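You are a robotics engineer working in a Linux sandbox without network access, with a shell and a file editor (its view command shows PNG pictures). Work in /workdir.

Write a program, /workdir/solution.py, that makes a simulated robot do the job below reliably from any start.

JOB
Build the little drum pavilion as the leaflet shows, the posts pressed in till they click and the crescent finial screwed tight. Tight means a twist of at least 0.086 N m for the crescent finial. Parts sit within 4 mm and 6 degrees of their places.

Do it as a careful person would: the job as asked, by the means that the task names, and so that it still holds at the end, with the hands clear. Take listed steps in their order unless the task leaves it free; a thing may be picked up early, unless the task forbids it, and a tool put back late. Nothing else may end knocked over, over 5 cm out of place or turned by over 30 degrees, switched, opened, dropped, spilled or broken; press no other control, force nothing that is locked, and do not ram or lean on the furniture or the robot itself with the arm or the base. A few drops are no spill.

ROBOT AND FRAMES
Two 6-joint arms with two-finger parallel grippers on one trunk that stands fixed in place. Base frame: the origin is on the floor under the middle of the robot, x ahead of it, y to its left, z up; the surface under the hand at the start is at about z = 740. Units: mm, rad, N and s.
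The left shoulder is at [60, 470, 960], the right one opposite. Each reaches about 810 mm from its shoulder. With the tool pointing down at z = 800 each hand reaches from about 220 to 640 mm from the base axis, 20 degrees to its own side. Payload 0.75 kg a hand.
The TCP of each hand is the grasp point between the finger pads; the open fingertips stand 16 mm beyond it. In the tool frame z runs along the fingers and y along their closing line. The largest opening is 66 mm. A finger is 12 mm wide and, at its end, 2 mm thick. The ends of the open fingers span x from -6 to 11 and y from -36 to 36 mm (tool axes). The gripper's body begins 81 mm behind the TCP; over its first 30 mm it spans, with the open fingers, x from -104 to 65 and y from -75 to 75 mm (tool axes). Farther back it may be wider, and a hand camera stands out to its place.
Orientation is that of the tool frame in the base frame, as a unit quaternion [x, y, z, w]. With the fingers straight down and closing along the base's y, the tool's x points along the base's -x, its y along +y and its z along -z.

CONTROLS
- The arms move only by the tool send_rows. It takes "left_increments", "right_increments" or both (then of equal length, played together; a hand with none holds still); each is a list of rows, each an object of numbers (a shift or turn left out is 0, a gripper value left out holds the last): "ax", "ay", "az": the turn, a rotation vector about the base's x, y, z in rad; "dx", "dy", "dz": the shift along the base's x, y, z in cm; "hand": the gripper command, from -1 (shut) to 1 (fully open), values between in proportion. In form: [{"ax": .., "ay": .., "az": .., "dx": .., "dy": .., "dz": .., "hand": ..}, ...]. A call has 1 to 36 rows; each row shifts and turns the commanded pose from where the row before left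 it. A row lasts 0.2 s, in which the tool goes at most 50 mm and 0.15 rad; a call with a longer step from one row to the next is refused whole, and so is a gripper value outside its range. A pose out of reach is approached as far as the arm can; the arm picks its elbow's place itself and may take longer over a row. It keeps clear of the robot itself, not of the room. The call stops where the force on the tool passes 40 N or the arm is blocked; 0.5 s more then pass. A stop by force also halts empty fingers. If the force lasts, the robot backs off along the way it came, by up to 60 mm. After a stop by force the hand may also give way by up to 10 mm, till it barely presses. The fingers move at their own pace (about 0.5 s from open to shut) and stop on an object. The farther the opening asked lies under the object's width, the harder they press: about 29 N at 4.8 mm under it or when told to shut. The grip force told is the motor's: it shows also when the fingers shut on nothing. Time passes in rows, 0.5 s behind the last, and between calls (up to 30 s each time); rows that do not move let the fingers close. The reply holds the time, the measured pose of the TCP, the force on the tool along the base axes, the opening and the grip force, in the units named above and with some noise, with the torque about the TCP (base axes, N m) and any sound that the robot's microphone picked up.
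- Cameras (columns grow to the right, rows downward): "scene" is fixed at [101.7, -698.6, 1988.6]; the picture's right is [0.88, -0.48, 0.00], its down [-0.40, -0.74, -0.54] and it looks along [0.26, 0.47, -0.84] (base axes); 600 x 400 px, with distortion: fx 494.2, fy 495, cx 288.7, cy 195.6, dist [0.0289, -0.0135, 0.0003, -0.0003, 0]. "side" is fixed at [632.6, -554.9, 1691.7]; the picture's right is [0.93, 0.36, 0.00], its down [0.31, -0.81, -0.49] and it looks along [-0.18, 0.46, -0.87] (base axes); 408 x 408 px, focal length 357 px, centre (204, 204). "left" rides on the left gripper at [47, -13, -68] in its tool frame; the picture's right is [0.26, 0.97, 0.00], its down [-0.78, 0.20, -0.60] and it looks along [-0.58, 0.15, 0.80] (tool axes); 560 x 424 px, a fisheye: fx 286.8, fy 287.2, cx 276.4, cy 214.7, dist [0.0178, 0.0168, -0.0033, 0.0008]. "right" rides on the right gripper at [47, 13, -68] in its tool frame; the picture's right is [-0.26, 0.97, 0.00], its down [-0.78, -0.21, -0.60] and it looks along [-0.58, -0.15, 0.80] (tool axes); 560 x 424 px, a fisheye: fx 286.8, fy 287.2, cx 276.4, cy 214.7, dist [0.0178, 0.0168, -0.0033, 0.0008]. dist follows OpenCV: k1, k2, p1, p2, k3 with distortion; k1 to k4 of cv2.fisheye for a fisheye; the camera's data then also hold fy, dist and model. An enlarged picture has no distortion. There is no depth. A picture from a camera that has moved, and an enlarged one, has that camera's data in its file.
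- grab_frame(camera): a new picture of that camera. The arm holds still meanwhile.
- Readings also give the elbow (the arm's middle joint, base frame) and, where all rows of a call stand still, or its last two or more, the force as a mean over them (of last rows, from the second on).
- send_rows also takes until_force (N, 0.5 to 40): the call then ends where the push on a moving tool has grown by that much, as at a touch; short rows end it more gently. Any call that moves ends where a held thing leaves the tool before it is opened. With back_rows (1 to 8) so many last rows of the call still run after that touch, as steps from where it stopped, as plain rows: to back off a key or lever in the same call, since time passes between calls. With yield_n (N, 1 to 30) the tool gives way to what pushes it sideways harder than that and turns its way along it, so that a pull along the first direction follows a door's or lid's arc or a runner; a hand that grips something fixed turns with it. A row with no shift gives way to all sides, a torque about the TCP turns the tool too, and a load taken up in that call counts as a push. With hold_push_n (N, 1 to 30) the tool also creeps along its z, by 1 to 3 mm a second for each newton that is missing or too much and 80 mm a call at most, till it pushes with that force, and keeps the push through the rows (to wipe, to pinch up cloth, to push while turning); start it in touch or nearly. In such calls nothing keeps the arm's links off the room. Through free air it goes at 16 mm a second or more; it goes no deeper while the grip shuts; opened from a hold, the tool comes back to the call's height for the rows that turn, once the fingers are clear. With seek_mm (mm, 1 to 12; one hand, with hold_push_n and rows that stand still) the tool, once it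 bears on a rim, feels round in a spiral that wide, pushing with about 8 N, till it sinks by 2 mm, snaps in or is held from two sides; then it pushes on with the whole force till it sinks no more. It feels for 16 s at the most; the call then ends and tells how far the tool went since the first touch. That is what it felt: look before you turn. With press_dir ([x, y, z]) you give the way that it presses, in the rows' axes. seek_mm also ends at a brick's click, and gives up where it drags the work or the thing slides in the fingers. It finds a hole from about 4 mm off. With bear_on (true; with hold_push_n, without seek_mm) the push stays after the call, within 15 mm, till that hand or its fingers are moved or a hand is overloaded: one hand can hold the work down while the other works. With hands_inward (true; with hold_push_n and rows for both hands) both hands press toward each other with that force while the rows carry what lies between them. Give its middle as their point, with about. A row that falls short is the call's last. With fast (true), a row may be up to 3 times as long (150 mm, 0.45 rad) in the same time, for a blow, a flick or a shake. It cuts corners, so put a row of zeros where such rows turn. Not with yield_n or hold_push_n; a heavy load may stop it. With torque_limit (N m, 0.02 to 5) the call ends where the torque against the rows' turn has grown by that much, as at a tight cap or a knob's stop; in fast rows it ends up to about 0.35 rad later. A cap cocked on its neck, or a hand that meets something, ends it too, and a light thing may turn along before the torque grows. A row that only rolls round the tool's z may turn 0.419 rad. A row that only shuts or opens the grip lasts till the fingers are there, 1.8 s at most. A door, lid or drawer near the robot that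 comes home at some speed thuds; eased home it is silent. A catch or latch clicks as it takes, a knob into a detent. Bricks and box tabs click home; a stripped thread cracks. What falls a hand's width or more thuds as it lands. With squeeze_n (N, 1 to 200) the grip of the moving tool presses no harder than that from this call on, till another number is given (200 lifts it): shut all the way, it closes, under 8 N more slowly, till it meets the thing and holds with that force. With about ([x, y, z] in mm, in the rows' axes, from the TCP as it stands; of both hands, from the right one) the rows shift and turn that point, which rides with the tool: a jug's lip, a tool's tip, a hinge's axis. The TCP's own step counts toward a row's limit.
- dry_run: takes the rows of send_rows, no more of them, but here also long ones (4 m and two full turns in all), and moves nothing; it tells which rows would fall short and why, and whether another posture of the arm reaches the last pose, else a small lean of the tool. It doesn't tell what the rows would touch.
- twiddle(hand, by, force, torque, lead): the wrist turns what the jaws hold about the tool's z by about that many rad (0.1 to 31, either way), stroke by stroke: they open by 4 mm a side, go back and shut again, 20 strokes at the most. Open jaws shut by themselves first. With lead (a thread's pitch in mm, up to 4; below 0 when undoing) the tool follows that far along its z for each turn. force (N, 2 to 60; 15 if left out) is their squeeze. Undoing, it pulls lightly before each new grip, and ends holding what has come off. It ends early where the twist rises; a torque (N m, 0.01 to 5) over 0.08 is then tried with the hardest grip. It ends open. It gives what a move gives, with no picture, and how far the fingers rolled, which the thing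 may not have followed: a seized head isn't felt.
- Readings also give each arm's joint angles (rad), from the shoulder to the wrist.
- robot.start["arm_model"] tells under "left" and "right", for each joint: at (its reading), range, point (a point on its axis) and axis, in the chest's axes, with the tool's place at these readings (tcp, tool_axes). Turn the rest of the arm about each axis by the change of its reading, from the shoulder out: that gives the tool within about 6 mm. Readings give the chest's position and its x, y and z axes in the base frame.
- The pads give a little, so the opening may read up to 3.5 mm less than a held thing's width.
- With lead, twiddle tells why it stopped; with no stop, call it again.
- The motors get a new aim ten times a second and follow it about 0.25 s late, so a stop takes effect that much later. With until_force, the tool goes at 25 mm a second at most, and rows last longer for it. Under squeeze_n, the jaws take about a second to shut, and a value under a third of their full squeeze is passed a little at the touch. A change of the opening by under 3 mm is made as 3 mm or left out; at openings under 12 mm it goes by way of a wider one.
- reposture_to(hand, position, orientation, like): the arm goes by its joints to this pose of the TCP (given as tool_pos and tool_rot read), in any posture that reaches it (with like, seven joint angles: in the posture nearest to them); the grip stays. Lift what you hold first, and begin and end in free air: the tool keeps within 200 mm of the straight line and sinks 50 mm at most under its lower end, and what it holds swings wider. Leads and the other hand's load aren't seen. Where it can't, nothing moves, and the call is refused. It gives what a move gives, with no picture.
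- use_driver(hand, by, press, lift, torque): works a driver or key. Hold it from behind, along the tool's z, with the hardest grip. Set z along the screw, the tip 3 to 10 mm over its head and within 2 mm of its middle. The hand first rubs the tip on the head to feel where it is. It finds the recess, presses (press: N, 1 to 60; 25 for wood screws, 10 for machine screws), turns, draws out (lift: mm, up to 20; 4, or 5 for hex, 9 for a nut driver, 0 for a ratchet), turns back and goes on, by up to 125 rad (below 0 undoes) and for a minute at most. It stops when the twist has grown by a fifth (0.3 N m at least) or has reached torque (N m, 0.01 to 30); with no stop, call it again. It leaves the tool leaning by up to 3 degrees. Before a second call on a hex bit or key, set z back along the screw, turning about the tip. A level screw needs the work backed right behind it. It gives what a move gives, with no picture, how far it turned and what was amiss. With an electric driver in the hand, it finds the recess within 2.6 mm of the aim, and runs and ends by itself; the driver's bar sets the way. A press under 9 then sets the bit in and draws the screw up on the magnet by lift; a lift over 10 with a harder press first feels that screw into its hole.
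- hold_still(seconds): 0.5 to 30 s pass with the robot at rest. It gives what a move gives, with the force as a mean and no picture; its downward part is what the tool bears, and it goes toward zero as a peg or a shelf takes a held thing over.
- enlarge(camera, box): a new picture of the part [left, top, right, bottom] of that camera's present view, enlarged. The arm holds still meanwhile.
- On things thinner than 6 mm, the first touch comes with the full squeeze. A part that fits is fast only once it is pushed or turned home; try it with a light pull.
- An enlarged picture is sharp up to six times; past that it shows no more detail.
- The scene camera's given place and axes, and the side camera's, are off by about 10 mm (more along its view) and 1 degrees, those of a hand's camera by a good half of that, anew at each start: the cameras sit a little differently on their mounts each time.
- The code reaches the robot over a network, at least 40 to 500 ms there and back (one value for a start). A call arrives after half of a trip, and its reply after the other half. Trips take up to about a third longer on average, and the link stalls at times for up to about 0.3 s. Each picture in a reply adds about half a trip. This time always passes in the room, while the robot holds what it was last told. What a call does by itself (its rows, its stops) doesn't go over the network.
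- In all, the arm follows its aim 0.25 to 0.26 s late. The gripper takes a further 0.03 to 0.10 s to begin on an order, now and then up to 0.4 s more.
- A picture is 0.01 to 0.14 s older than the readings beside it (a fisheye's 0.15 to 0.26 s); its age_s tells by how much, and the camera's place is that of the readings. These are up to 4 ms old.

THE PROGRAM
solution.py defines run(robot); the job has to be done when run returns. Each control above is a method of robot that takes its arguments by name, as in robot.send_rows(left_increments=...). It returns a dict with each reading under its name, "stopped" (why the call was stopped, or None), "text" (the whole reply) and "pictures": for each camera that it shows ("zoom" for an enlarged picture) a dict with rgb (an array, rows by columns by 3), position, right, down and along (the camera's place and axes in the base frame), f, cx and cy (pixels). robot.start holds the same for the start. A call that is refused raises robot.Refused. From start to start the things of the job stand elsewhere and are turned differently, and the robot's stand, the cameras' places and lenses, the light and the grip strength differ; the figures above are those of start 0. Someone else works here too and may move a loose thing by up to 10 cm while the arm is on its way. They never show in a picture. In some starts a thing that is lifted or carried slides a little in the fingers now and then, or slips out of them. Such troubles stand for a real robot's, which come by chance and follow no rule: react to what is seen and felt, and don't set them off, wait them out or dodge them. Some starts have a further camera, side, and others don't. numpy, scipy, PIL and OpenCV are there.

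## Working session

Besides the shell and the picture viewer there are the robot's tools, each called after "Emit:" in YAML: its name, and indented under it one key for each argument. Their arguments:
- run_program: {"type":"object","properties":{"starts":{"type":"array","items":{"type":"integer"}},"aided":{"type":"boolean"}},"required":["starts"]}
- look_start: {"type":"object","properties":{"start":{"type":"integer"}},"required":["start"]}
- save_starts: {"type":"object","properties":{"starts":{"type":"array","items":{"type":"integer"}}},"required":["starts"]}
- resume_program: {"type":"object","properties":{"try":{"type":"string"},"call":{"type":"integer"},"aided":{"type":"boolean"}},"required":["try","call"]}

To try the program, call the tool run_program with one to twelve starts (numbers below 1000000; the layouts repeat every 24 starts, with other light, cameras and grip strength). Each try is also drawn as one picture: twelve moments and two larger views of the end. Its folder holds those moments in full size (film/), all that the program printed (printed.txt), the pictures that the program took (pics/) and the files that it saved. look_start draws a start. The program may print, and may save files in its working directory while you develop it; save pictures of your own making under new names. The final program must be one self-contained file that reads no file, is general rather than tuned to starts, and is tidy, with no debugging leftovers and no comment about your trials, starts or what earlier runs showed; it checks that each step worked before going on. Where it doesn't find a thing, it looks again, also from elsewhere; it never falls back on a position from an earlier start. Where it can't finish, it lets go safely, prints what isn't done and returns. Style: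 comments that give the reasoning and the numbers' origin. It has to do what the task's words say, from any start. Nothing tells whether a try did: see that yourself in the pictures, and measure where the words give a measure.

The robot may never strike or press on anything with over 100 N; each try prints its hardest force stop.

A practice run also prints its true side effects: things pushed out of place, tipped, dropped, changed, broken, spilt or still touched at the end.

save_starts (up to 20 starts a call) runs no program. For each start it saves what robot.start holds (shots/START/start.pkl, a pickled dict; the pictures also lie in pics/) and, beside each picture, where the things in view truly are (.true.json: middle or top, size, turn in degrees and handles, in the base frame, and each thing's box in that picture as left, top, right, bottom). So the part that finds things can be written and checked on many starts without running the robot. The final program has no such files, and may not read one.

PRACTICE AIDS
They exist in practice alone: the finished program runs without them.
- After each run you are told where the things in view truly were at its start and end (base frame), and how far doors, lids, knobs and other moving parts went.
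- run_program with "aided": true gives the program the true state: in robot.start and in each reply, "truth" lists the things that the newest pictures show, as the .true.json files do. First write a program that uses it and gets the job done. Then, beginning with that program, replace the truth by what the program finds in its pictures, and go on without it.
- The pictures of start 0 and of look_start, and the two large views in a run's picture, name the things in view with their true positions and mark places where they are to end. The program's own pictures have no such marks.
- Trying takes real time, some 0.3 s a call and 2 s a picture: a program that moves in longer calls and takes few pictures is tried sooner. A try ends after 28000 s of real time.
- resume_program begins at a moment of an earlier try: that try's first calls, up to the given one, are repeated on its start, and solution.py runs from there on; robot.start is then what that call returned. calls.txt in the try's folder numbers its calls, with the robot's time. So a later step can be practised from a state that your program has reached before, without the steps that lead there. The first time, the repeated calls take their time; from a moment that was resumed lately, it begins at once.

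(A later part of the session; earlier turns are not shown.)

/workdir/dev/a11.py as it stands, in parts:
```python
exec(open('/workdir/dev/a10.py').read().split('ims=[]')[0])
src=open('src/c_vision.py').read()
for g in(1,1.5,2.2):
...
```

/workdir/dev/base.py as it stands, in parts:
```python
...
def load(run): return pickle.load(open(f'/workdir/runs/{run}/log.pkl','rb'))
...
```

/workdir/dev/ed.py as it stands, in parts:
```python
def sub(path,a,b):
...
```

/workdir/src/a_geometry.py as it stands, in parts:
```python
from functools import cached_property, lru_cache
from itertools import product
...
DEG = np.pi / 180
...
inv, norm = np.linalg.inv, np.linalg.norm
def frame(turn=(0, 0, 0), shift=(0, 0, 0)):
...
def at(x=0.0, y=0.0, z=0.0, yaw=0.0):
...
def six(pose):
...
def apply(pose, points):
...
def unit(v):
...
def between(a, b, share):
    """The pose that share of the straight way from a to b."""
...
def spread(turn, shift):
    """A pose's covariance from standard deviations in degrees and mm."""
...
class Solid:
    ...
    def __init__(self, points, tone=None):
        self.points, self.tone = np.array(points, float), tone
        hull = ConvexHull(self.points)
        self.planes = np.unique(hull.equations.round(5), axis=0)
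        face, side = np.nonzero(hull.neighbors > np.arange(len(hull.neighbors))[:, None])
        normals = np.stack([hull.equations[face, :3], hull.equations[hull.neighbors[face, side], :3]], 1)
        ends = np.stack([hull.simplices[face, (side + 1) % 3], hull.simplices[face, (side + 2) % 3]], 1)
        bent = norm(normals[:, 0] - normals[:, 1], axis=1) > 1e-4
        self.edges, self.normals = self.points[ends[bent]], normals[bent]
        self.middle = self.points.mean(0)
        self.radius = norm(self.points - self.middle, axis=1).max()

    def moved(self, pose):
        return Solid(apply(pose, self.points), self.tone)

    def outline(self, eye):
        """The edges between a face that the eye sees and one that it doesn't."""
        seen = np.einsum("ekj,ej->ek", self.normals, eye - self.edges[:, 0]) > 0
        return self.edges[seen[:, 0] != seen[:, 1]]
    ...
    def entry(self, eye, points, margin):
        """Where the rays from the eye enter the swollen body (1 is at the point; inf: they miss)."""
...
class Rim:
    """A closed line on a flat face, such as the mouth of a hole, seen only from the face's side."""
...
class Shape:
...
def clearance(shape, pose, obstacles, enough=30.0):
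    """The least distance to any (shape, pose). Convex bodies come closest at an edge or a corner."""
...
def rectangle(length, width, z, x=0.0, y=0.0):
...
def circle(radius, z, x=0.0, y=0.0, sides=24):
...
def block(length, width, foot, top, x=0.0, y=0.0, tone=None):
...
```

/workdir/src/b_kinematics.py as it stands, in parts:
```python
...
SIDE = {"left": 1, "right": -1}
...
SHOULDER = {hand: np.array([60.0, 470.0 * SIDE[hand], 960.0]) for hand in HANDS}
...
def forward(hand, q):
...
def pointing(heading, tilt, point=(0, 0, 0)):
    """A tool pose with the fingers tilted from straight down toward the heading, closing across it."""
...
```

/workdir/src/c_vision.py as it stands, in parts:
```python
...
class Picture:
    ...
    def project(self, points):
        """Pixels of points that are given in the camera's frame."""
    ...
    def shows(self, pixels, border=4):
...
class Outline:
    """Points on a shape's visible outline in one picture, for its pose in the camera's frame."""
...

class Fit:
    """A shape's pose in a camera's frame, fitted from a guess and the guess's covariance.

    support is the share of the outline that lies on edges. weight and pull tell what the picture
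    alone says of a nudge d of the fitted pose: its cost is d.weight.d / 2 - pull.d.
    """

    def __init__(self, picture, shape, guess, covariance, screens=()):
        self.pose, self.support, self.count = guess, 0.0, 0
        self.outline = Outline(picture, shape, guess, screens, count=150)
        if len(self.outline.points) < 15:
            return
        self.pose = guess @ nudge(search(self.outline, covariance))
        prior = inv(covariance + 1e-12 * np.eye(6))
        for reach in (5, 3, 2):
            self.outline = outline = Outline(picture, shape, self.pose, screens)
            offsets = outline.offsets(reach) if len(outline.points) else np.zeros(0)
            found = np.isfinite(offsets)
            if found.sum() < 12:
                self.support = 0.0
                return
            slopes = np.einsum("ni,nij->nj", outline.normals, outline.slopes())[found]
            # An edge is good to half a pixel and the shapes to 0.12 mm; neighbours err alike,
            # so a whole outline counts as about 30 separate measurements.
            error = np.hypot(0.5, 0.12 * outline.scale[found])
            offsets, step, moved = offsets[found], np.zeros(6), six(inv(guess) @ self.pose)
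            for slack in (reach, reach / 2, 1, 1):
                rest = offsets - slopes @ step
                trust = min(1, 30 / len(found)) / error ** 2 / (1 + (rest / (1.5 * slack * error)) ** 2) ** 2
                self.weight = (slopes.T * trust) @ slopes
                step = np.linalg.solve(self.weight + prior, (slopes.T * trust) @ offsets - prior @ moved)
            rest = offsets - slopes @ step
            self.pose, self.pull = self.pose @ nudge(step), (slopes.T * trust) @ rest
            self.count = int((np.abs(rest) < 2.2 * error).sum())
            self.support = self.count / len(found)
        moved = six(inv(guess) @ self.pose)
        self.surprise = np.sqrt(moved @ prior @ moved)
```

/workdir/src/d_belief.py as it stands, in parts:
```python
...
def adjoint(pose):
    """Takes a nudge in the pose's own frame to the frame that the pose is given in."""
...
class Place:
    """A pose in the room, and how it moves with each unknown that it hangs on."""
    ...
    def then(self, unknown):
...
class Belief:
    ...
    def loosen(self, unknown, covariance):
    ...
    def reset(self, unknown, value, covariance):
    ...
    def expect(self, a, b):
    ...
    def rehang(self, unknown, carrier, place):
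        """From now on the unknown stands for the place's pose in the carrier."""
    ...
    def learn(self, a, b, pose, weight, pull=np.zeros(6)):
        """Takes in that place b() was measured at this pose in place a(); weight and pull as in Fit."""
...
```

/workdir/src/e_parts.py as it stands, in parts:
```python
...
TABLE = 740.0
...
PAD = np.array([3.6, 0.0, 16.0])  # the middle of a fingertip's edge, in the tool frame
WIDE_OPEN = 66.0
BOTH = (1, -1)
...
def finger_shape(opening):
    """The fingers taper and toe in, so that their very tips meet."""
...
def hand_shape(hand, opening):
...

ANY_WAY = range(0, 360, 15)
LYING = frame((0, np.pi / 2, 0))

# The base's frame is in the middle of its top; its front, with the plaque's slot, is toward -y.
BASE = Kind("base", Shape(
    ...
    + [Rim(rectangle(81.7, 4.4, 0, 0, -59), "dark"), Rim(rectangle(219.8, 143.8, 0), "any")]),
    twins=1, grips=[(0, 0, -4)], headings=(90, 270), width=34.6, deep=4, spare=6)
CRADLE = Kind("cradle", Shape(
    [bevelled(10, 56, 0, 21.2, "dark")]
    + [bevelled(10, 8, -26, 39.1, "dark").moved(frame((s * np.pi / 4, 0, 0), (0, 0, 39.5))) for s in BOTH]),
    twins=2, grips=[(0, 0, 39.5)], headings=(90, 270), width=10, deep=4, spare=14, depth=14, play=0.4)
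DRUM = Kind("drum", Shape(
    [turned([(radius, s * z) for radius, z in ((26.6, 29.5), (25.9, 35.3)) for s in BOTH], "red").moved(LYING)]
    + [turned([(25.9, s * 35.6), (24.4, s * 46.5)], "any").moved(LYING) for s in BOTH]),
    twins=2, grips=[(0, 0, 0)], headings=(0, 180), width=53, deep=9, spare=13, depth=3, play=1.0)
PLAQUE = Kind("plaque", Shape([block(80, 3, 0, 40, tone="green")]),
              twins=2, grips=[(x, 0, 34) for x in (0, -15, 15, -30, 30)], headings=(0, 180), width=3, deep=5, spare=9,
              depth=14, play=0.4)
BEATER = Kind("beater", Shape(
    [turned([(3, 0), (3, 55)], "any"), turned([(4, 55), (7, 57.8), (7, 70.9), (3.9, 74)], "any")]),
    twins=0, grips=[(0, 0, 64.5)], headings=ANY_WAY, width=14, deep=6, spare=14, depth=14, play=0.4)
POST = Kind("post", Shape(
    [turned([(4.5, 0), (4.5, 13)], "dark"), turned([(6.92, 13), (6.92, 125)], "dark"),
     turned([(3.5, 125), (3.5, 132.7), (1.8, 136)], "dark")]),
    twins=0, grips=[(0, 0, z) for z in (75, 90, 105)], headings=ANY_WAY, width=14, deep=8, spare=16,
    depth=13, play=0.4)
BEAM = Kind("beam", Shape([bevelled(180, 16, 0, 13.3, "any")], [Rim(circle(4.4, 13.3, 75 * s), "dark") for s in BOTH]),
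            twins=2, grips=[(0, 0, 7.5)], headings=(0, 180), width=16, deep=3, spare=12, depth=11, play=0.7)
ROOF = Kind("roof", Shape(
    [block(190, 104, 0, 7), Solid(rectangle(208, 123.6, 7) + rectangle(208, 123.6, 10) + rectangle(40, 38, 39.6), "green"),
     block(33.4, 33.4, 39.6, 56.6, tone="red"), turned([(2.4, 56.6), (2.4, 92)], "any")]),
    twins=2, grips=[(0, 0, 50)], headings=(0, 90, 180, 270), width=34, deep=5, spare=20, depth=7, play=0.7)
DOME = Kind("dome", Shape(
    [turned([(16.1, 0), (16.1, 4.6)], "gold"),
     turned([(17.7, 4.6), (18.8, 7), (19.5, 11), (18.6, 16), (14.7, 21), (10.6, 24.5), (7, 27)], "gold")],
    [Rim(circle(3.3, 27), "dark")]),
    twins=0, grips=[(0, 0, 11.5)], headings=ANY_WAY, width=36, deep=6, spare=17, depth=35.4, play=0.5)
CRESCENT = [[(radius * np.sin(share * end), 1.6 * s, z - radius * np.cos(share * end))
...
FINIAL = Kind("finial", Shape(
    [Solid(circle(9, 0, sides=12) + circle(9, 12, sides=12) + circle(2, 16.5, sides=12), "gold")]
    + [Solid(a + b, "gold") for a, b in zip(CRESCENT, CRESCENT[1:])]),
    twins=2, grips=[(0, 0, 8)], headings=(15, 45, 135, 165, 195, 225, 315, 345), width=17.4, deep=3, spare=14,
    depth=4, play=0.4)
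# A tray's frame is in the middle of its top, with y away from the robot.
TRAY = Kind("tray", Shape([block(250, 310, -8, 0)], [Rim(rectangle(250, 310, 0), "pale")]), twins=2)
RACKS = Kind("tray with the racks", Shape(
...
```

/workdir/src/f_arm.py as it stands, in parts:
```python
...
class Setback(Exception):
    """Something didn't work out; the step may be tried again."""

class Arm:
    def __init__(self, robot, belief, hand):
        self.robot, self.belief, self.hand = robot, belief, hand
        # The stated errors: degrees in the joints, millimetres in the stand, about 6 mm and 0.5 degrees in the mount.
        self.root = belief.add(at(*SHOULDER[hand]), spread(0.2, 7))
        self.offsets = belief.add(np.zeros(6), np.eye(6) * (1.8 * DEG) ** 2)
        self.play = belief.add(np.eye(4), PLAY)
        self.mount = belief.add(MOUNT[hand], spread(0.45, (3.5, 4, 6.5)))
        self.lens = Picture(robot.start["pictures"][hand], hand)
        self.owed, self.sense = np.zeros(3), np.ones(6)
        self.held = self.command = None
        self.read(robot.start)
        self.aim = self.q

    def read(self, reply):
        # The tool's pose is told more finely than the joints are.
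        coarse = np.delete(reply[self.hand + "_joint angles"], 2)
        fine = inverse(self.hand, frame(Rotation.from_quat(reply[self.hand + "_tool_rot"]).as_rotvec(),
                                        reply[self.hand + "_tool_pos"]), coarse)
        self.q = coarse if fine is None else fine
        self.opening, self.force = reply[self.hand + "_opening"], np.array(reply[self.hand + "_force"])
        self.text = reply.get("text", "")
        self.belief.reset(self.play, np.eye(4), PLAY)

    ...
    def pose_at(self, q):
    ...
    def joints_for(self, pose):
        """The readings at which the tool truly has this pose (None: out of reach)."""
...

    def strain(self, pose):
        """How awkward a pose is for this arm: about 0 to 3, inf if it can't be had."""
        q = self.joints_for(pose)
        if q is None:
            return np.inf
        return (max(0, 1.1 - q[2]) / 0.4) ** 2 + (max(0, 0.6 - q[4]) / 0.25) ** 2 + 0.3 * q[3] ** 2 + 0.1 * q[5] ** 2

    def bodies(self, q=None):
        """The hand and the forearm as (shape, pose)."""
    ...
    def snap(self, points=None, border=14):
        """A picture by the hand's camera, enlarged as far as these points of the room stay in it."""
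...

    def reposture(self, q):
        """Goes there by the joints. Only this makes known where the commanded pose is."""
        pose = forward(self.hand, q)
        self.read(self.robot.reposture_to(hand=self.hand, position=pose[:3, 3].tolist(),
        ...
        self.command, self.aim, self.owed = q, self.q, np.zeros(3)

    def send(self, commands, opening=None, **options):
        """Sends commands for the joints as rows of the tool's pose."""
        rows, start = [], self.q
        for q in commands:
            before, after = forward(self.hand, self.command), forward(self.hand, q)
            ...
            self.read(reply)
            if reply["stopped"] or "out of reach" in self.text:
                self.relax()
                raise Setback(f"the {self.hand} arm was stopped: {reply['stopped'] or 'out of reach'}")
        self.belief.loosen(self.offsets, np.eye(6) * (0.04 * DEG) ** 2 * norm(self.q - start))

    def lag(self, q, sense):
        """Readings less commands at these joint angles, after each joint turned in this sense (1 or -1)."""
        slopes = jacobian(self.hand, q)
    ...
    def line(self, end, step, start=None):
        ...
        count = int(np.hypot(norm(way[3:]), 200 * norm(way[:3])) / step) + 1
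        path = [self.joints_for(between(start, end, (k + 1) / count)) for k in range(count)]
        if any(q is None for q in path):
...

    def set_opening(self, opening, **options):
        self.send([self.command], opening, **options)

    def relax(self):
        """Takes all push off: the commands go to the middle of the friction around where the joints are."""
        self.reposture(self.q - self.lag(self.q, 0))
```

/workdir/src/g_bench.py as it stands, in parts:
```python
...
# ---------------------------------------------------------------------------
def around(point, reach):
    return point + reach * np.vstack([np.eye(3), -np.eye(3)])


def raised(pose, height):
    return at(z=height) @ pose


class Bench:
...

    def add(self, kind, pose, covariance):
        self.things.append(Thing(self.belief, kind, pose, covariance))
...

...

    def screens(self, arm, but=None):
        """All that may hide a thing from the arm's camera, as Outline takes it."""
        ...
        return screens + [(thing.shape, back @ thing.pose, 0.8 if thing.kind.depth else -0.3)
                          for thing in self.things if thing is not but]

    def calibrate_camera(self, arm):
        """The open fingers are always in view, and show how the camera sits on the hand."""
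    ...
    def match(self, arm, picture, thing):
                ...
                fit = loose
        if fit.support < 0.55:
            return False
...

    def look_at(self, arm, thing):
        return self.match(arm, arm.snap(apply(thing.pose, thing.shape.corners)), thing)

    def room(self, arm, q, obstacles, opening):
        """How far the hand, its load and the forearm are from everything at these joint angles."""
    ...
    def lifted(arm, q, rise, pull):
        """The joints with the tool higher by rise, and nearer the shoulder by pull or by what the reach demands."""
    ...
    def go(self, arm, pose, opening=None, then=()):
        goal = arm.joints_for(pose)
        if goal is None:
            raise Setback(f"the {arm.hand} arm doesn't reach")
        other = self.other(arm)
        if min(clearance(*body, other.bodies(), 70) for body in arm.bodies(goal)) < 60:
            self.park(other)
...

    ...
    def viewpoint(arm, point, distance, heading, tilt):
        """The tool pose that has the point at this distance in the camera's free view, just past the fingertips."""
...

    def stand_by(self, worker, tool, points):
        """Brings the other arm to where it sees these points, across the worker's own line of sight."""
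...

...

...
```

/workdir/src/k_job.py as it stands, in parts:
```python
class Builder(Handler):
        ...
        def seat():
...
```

```bash
cd /workdir && mkdir -p old && cp -r src old/src1 && cat > tmp/e.py <<'EOF'
exec(open('dev/ed.py').read())
# ---- vision
sub('src/c_vision.py','''class Fit:
''','''def scan(picture, eye, shape, rest, turn, middle, reach):
    """Slides a resting shape over the table around middle, and turns it. Gives (cost, pose) where edges fit it."""
    step, tile = shape.coarseness, 100  # within a tile the shape looks much the same
    side = np.arange(step / 2, tile, step) - tile / 2
    shifts = np.array([(x, y, 0) for x in side for y in side], np.float32)
    count = int(np.ceil(2 * reach / tile))
    tiles, found = (np.arange(count) - (count - 1) / 2) * tile, []
    for x, y, yaw in product(middle[0] + tiles, middle[1] + tiles, np.arange(0, turn + 1e-6, 2 * step / shape.radius)):
        pose = at(x, y, 0, yaw) @ rest
        outline = Outline(picture, shape, inv(eye) @ pose, count=70, border=-200)
        if len(outline.points) < 15:
            continue
        pixels = picture.project(np.float32(apply(outline.pose, outline.points) + (shifts @ eye[:3, :3])[:, None]))
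        misses = np.minimum(outline.misses(pixels) / (2 * step * outline.scale), 1)
        costs = np.where(picture.shows(pixels), misses, 0.8).mean(1)
        for _ in range(2):  # two of a kind may lie side by side
            best = costs.argmin()
            found.append((costs[best], at(*shifts[best]) @ pose))
            costs[norm(shifts - shifts[best], axis=1) < 4 * step] = 1
    return found


class Fit:
''')
sub('src/c_vision.py','''    support is the share of the outline that lies on edges. weight and pull tell what the picture
    alone says of a nudge d of the fitted pose: its cost is d.weight.d / 2 - pull.d.''','''    support is the share of the outline that lies on edges, weakest that of its worst tone. weight and pull
    tell what the picture alone says of a nudge d of the fitted pose: its cost is d.weight.d / 2 - pull.d.''')
sub('src/c_vision.py','self.pose, self.support, self.count = guess, 0.0, 0','self.pose, self.count, self.support, self.weakest, self.surprise = guess, 0, 0.0, 0.0, 0.0')
sub('src/c_vision.py','''                self.support = 0.0
                return''','''                return''')
between('src/c_vision.py','            self.count = int((np.abs(rest)',None,'''        found[found] = np.abs(rest) < 2.2 * error
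        groups = [found[outline.tones == tone] for tone in set(outline.tones)]
        self.count, self.support = found.sum(), found.mean()
        self.weakest = min(group.mean() for group in groups + [found] if len(group) >= 12)
        moved = six(inv(guess) @ self.pose)
        self.surprise = np.sqrt(moved @ prior @ moved)
''')
sub('src/a_geometry.py','''        self.radius = norm(self.points - self.middle, axis=1).max()

    def gap(self, points):
        return np.min(''','''        self.radius = norm(self.points - self.middle, axis=1).max()
        self.coarseness = np.clip(self.radius / 15, 3, 8)  # how far off it may be and still be recognised

    def joined(self, other, pose):
        return Shape(self.solids + [solid.moved(pose) for solid in other.solids], self.rims)

    def gap(self, points):
        return np.min(''')
# ---- parts
between('src/e_parts.py','TRUNK = ','ANY_WAY = ','''FURNITURE = [(Shape([block(400, 1240, 780, 860)]), np.eye(4)),  # the plate that the arms stand on, with their margin
             (Shape([block(1000, 1800, TABLE - 40, TABLE, x=700)]), np.eye(4))]
UPRIGHT, LYING, ON_ITS_SIDE = np.eye(4), frame((0, np.pi / 2, 0)), frame((np.pi / 2, 0, 0))


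class Kind:
    """A sort of part. Its frame has z up as it is built in.

    twins: in how many turns about z it looks the same (0: it is round).
    rests: the ways it can lie; wobble: by how many degrees it may lean then, as on a tray's edge.
    grips: points to pinch; headings: the ways the hand may face there; width: what the fingers close on.
    deep: how far the fingertips reach past the point; spare: how much wider they open, in all.
    depth: how far it sinks from the first touch to its seat.
    """

    def __init__(self, name, shape, twins, rests=(UPRIGHT,), wobble=2.0, grips=(), headings=(), width=0, deep=0,
                 spare=0, depth=0):
        self.name, self.shape, self.twins, self.rests, self.wobble = name, shape, twins, rests, wobble
        self.grips, self.headings = grips, np.array(headings) * DEG
        self.width, self.deep, self.opening, self.depth = width, deep, min(round(width + spare), WIDE_OPEN), depth


''')
sub('src/e_parts.py','LYING = frame((0, np.pi / 2, 0))\n\n#','\n#')
import re
s=open('src/e_parts.py').read(); s=re.sub(r', play=[0-9.]+','',s); open('src/e_parts.py','w').write(s)
sub('src/e_parts.py','twins=1, grips=[(0, 0, -4)]','twins=1, wobble=0.05, grips=[(0, 0, -4)]')
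sub('src/e_parts.py','twins=2, grips=[(0, 0, 0)]','twins=2, wobble=4, grips=[(0, 0, 0)]')
sub('src/e_parts.py','twins=0, grips=[(0, 0, 11.5)]','twins=0, wobble=12, grips=[(0, 0, 11.5)]')
between('src/e_parts.py','TRAY = Kind',None,'''TRAY = Kind("tray", Shape([block(250, 310, -8, 0)], [Rim(rectangle(250, 310, 0), "pale")]), twins=2, wobble=0.05)
RACKS = Kind("tray with the racks", Shape(
    TRAY.shape.solids + [block(100, 20, 0, 12, 60, -100), block(204, 77, 0, 11, 1, 17.5), block(201, 32, 0, 16, -6.5, 115)],
    TRAY.shape.rims), twins=1, wobble=0.05)
RACKED = ([(PLAQUE, at(60, -100))] + [(CRADLE, at(x, 17.5)) for x in (-25, -85)]
          + [(BEATER, at(x, 17.5)) for x in (90, 40)] + [(POST, at(x, 115, 3)) for x in (75, 20, -35, -90)])
CHOCKS = at(-60, -96, 26.6)  # where the drum can't roll


class Thing:
    """One part or tray. Its pose is kept relative to its carrier: an arm, another thing, or None for the room."""

    def __init__(self, belief, kind, carrier=None, pose=np.eye(4)):
        self.belief, self.kind, self.shape, self.carrier = belief, kind, kind.shape, carrier
        self.where = belief.add(pose, spread((1.5, 1.5, 1), (1.5, 1.5, 0.3)))  # the play in a rack
        self.lost = carrier is None

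    def place(self):
        return (self.carrier.place() if self.carrier else Place()).then(self.where)

    @property
    def pose(self):
        return self.place().pose

    @property
    def known(self):
        return not self.lost and (not isinstance(self.carrier, Thing) or self.carrier.known)

    @property
    def corners(self):
        return apply(self.pose, self.shape.corners)

    def in_room(self, covariance, pose):
        """A covariance along the room's axes and about the thing's middle, put into its own frame."""
        change = adjoint(inv(pose) @ at(*apply(pose, self.kind.shape.middle)))
        return change @ covariance @ change.T

    def slack(self):
        """The covariance of what may happen to it unnoticed. Between the fingers it can only swivel and slide."""
        if self.carrier is None:
            wobble = self.kind.wobble / 2
            return self.in_room(spread((wobble, wobble, 3), (4, 4, min(wobble, 1))), self.pose)
        if isinstance(self.carrier, Thing):
            return spread(3, 2)
        pads = adjoint(inv(self.where.value) @ at(*PAD) @ at(z=-5))
        return pads @ spread((1.5, 4, 1.5), (3, 0.6, 3)) @ pads.T

    def hang_on(self, carrier):
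        self.belief.rehang(self.where, carrier.place() if carrier else Place(), self.place())
        self.carrier = carrier

    def lose(self):
        self.hang_on(None)
        self.lost = True


class Seat:
    """Where a part belongs on its carrier.

    sights: points of the carrier that the cameras need to see while the part is lined up.
    aside: how far the part is pressed sideways at the end, so that it rests against a wall of its hole.
    """

    def __init__(self, kind, carrier, local, sights=None, aside=(0, 0, 0)):
        self.kind, self.carrier, self.local, self.aside, self.thing = kind, carrier, local, aside, None
        self.sights = sights or apply(local, circle(12, kind.depth + 2, sides=6) + [(0, 0, kind.depth + 20)])

    @property
    def pose(self):
        return self.carrier.pose @ self.local

    @property
    def points(self):
        return apply(self.carrier.pose, self.sights)


def leaflet(base, roof):
    """The seats in the leaflet's order."""
    lantern = circle(26, 42, sides=4) + [(0, 0, z) for z in (94, 98, 102)]
    return ([Seat(CRADLE, base, at(23 * s, 0, -14)) for s in BOTH]
            + [Seat(DRUM, base, at(0, 0, 69.5)), Seat(PLAQUE, base, at(0, -59, -14), aside=(0, -2, 0))]
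            # A beater is top-heavy and its hole is wide: it only stays upright with its foot in a corner.
            + [Seat(BEATER, base, at(98 * s, -60, -14), aside=(2.5, 2.5, 0)) for s in BOTH]
            + [Seat(POST, base, at(75 * a, 36 * b, -13)) for a, b in product(BOTH, BOTH)]
            + [Seat(BEAM, base, at(0, 36 * s, 112), list(product((84, -84), [36 * s], (3, 125, 130)))) for s in BOTH]
            + [Seat(ROOF, base, at(0, 0, 117.8), list(product((92, -92), (46, -46), (3, 110)))),
               Seat(DOME, roof, at(0, 0, 56.6), lantern), Seat(FINIAL, roof, at(0, 0, 88), lantern)])
''')
# ---- arm
sub('src/f_arm.py','''        self.held = self.command = None
        self.read(robot.start)
        self.aim = self.q
''','''        self.held = None
        self.read(robot.start)
        self.aim, self.command = self.q, self.q - self.lag(self.q, 0)
''')
sub('src/f_arm.py','''self.opening, self.force = reply[self.hand + "_opening"], np.array(reply[self.hand + "_force"])''','''self.opening, self.twist = reply[self.hand + "_opening"], reply[self.hand + "_moment"][2]''')
between('src/f_arm.py','    def reposture','    def send','''    def anchor(self):
        """Commands the pose that the arm has, with no push left in it. Rows let the command stray; this doesn't."""
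        q = self.q - self.lag(self.q, 0)
        pose = forward(self.hand, q)
        with suppress(self.robot.Refused):  # as it is near the other arm
            self.read(self.robot.reposture_to(hand=self.hand, position=pose[:3, 3].tolist(),
                                              orientation=Rotation.from_matrix(pose[:3, :3]).as_quat().tolist(),
                                              like=np.insert(q, 2, 0).tolist()))
            self.command = q
        self.aim, self.owed = self.q, np.zeros(3)
        return self.command is q

''')
between('src/f_arm.py','            if reply["stopped"] or','        self.belief.loosen(self.offsets','''            if self.held and self.opening < 0.3 * self.held.kind.width:
                self.held.lose()
                self.held = None
            if reply["stopped"] or "out of reach" in self.text:
                self.command = self.q
                self.anchor()
                raise Stopped(f"the {self.hand} arm was stopped: {reply['stopped'] or 'out of reach'}")
''')
sub('src/f_arm.py','''class Arm:''','''class Stopped(Setback):
    """A move ended early."""


class Arm:''')
sub('src/f_arm.py','''        rows, start = [], self.q
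''','''        rows, start, load = [], self.q, self.held
''')
sub('src/f_arm.py','''norm(self.q - start))
''','''norm(self.q - start))
        if self.held is not load:
            raise Setback(f"the {load.kind.name} slipped out of the fingers")
''')
sub('src/f_arm.py','''        self.reposture(self.q - self.lag(self.q, 0))''','''        if not self.anchor():
            self.send([self.q - self.lag(self.q, 0)])''')
# ---- bench
between('src/g_bench.py','def around','def raised','')
between('src/g_bench.py','    def add(','    def screens','''    def add(self, kind, carrier=None, pose=np.eye(4)):
        self.things.append(Thing(self.belief, kind, carrier, pose))
        return self.things[-1]

    def obstacles(self, *but):
        return [(thing.shape, thing.pose) for thing in self.things if thing.known and thing not in but] + FURNITURE

''')
sub('src/g_bench.py','for thing in self.things if thing is not but]','for thing in self.things if thing.known and thing is not but]')
sub('src/g_bench.py','        if fit.support < 0.55:','        if fit.support < 0.55 or fit.count < 25:')
sub('src/g_bench.py','arm.snap(apply(thing.pose, thing.shape.corners))','arm.snap(thing.corners)')
between('src/g_bench.py','    def stand_by',None,'''    def face(self, arm, points, tools=(), but=None):
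        """Brings the arm to where it sees these points from the side.

        The other arm may be going to work there with these tool poses: then the two cameras are to look
        across each other, since each measures poorly along its own line of sight.
        """
        worker, middle = self.other(arm), points.mean(0)
        working = [body for tool in tools for height in (0, 50)
                   for body in worker.bodies(self.lifted(worker, worker.reach(tool), height, 0))] or worker.bodies()
        obstacles = self.obstacles(worker.held)
        blinds = self.obstacles(worker.held, but) + working[:2]
        other_sight = unit(middle - (working[0][1] @ worker.mount.value)[:3, 3])
        outward = np.arctan2(*(middle - SHOULDER[arm.hand])[1::-1])

        def cost(pose):
            if arm.strain(pose) > 3:
                return np.inf
            hand, eye = hand_shape(arm.hand, WIDE_OPEN), (pose @ arm.mount.value)[:3, 3]
            sight = unit(middle - eye)
            if clearance(hand, pose, obstacles) < 30 or clearance(hand, pose, working, 70) < 70:
                return np.inf
            hidden = ~arm.lens.shows(arm.lens.project(apply(inv(pose @ arm.mount.value), points)), 25)
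            for shape, place in blinds + [(finger_shape(WIDE_OPEN), pose)]:
                local = apply(inv(place), np.vstack([eye, points]))
                for solid in shape.solids:
                    hidden |= solid.entry(local[0], local[1:], 1.0) < 0.97
            return (0.5 * arm.strain(pose) + 6 * hidden.mean() + 3 * (sight @ other_sight) ** 2
                    + 2 * (sight[2] + 0.5) ** 2 + norm(middle - eye) / 200)

        options = [self.viewpoint(arm, middle, distance, outward + turn * DEG, tilt * DEG) for distance, turn, tilt
                   in product((220, 280, 340), range(-60, 61, 15), (10, 25, 40, 50))]
        costs = [cost(pose) for pose in options]
        if min(costs) < cost(arm.pose_at(arm.aim)) - 0.5:
            self.go(arm, options[np.argmin(costs)], WIDE_OPEN)
        elif arm.opening < WIDE_OPEN - 3 and cost(arm.pose) < np.inf:
            arm.set_opening(WIDE_OPEN)

    def park(self, arm):
        side = SIDE[arm.hand]
        self.go(arm, pointing(-side * 20 * DEG, 0, (350, side * 300, 1070)), None if arm.held else WIDE_OPEN)

    def wake(self):
        for arm in self.arms:
            arm.anchor()
            self.park(arm)
            arm.anchor()
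            self.calibrate_camera(arm)
''')
sub('src/g_bench.py','''        goal = arm.joints_for(pose)
        if goal is None:
            raise Setback(f"the {arm.hand} arm doesn't reach")
        other = self.other(arm)
''','''        goal, other = arm.reach(pose), self.other(arm)
''')
between('src/f_arm.py','        path = [self.joints_for(between','    def set_opening','''        return [self.reach(between(start, end, (k + 1) / count)) for k in range(count)]

''')
sub('src/f_arm.py','    def strain(','''    def reach(self, pose):
        q = self.joints_for(pose)
        if q is None:
            raise Setback(f"the {self.hand} arm doesn't reach")
        return q

    def strain(''')
sub('src/a_geometry.py','from functools','from contextlib import suppress\nfrom functools')
EOF
python3 tmp/e.py; mv src/h_handling.py src/i_handling.py
cat > src/h_finder.py <<'EOF'
# ---------------------------------------------------------------------------
# Finding things whose place isn't known
# ---------------------------------------------------------------------------
# Three overlapping squares (middle, half width) cover the table as far as the arms reach.
LEFT_AREA, MIDDLE_AREA, RIGHT_AREA = (((460, y), 200) for y in (320, 0, -280))


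class Finder(Bench):
    def overview(self, arm, area, turn=0.0):
        """A picture of the area from high above, turned by this much from the way out from the shoulder."""
        middle, reach = np.r_[area[0], TABLE], area[1]
        heading = np.arctan2(*(middle - SHOULDER[arm.hand])[1::-1]) + turn
        poses = [self.viewpoint(arm, middle, 260 + 1.4 * reach, heading, tilt * DEG) for tilt in range(-15, 31, 5)]
        self.go(arm, min(poses, key=lambda pose: arm.strain(pose) + 20 * (1 + pose[2, 2])), WIDE_OPEN)
        return arm.snap(middle + np.array(circle(reach + 50, 0)))

    def whole(self, thing):
        """The thing's shape with all that it carries."""
        shape = thing.shape
        for other in self.things:
            if other.carrier is thing:
                shape = shape.joined(self.whole(other), other.where.value)
        return shape

    def seek(self, arm, picture, thing, area, rests):
        """Scans the picture for a lost thing. A find counts once an enlarged picture bears it out."""
        kind, shape, eye = thing.kind, self.whole(thing), arm.eye().pose
        rise = 4 if kind.depth else 0  # a part may lie on the table or on a tray
        found = []
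        for rest in rests:
            turn = 2 * np.pi if rest is not UPRIGHT else 2 * np.pi / kind.twins if kind.twins else 0
            rest = rest @ at(*-kind.shape.middle)
            found += scan(picture, eye, shape, raised(rest, TABLE + rise - apply(rest, shape.points)[:, 2].min()), turn, *area)
        screens, obstacles = self.screens(arm), self.obstacles()

        def fit_in(view, pose):
            """The scan has put the outline within a step of the truth; height and lean are known from the table."""
            self.belief.reset(thing.where, pose, thing.in_room(spread((kind.wobble, kind.wobble, 20), (40, 40, rise + 0.05)), pose))
            guess, covariance = self.belief.expect(arm.eye(), thing.place())
            outline = Outline(picture, shape, guess, border=-200)
            slopes = (outline.slopes() / outline.scale[:, None, None]).reshape(-1, 6)
            covariance = inv(inv(2 * covariance) + slopes.T @ slopes * 2 / len(slopes) / shape.coarseness ** 2)
            return Fit(view, shape, guess, covariance, screens)

        poses = []
        for cost, pose in sorted(found, key=lambda item: item[0])[:200]:
            new = all(norm(apply(pose, shape.corners) - apply(other, shape.corners), axis=1).max() > 4 * shape.coarseness
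                      for other in poses)
            if cost < 0.7 and len(poses) < 8 and new and all(
                    other.gap(apply(inv(place) @ pose, kind.shape.middle)) > -3 for other, place in obstacles):
                poses.append(pose)
        rough = sorted(((fit_in(picture, pose), pose) for pose in poses), key=lambda item: -item[0].support - item[0].weakest)
        for first, pose in rough[:3]:
            if first.support > 0.4:
                fit = fit_in(arm.snap(apply(eye @ first.pose, shape.corners)), pose)
                if fit.support > 0.68 and fit.weakest > 0.5 and fit.surprise < 5:
                    self.belief.learn(arm.eye, thing.place, fit.pose, fit.weight, fit.pull)
                    thing.lost = False
                    return

    def survey(self, area, things, turn=0.0, fallen=True, arm=None):
        things = [thing for thing in things if thing.lost]
        if not things:
            return
        free = [each for each in self.arms if not each.held]
        arm = arm or min(free, key=lambda each: norm(area[0] - SHOULDER[each.hand][:2]))
        picture = self.overview(arm, area, turn)
        for thing in things:
            self.seek(arm, picture, thing, area, thing.kind.rests[:None if fallen else 1])

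    def find_lost(self, things):
        """Looks near where each thing was (it may have been moved by 10 cm), then all over, from three sides."""
        if not any(thing.lost for thing in things):
            return
        for arm in self.arms:
            self.park(arm)
        areas = [(thing.pose[:2, 3], 150) for thing in things if thing.lost and thing.pose[0, 3] > 0]
        for turn, area in product((0, 40 * DEG, -40 * DEG), areas + [LEFT_AREA, MIDDLE_AREA, RIGHT_AREA]):
            with suppress(Setback):
                self.survey(area, things, turn)
        for thing in things:
            if thing.lost:
                raise Defeat(f"the {thing.kind.name} is nowhere to be seen")
EOF
python3 - <<'EOF'
exec(open('/workdir/dev/ed.py').read())
sub('/workdir/src/f_arm.py','''class Arm:''','''class Defeat(Exception):
    """The job can't be finished."""


class Arm:''')
EOF
```

```text
(no output)
```

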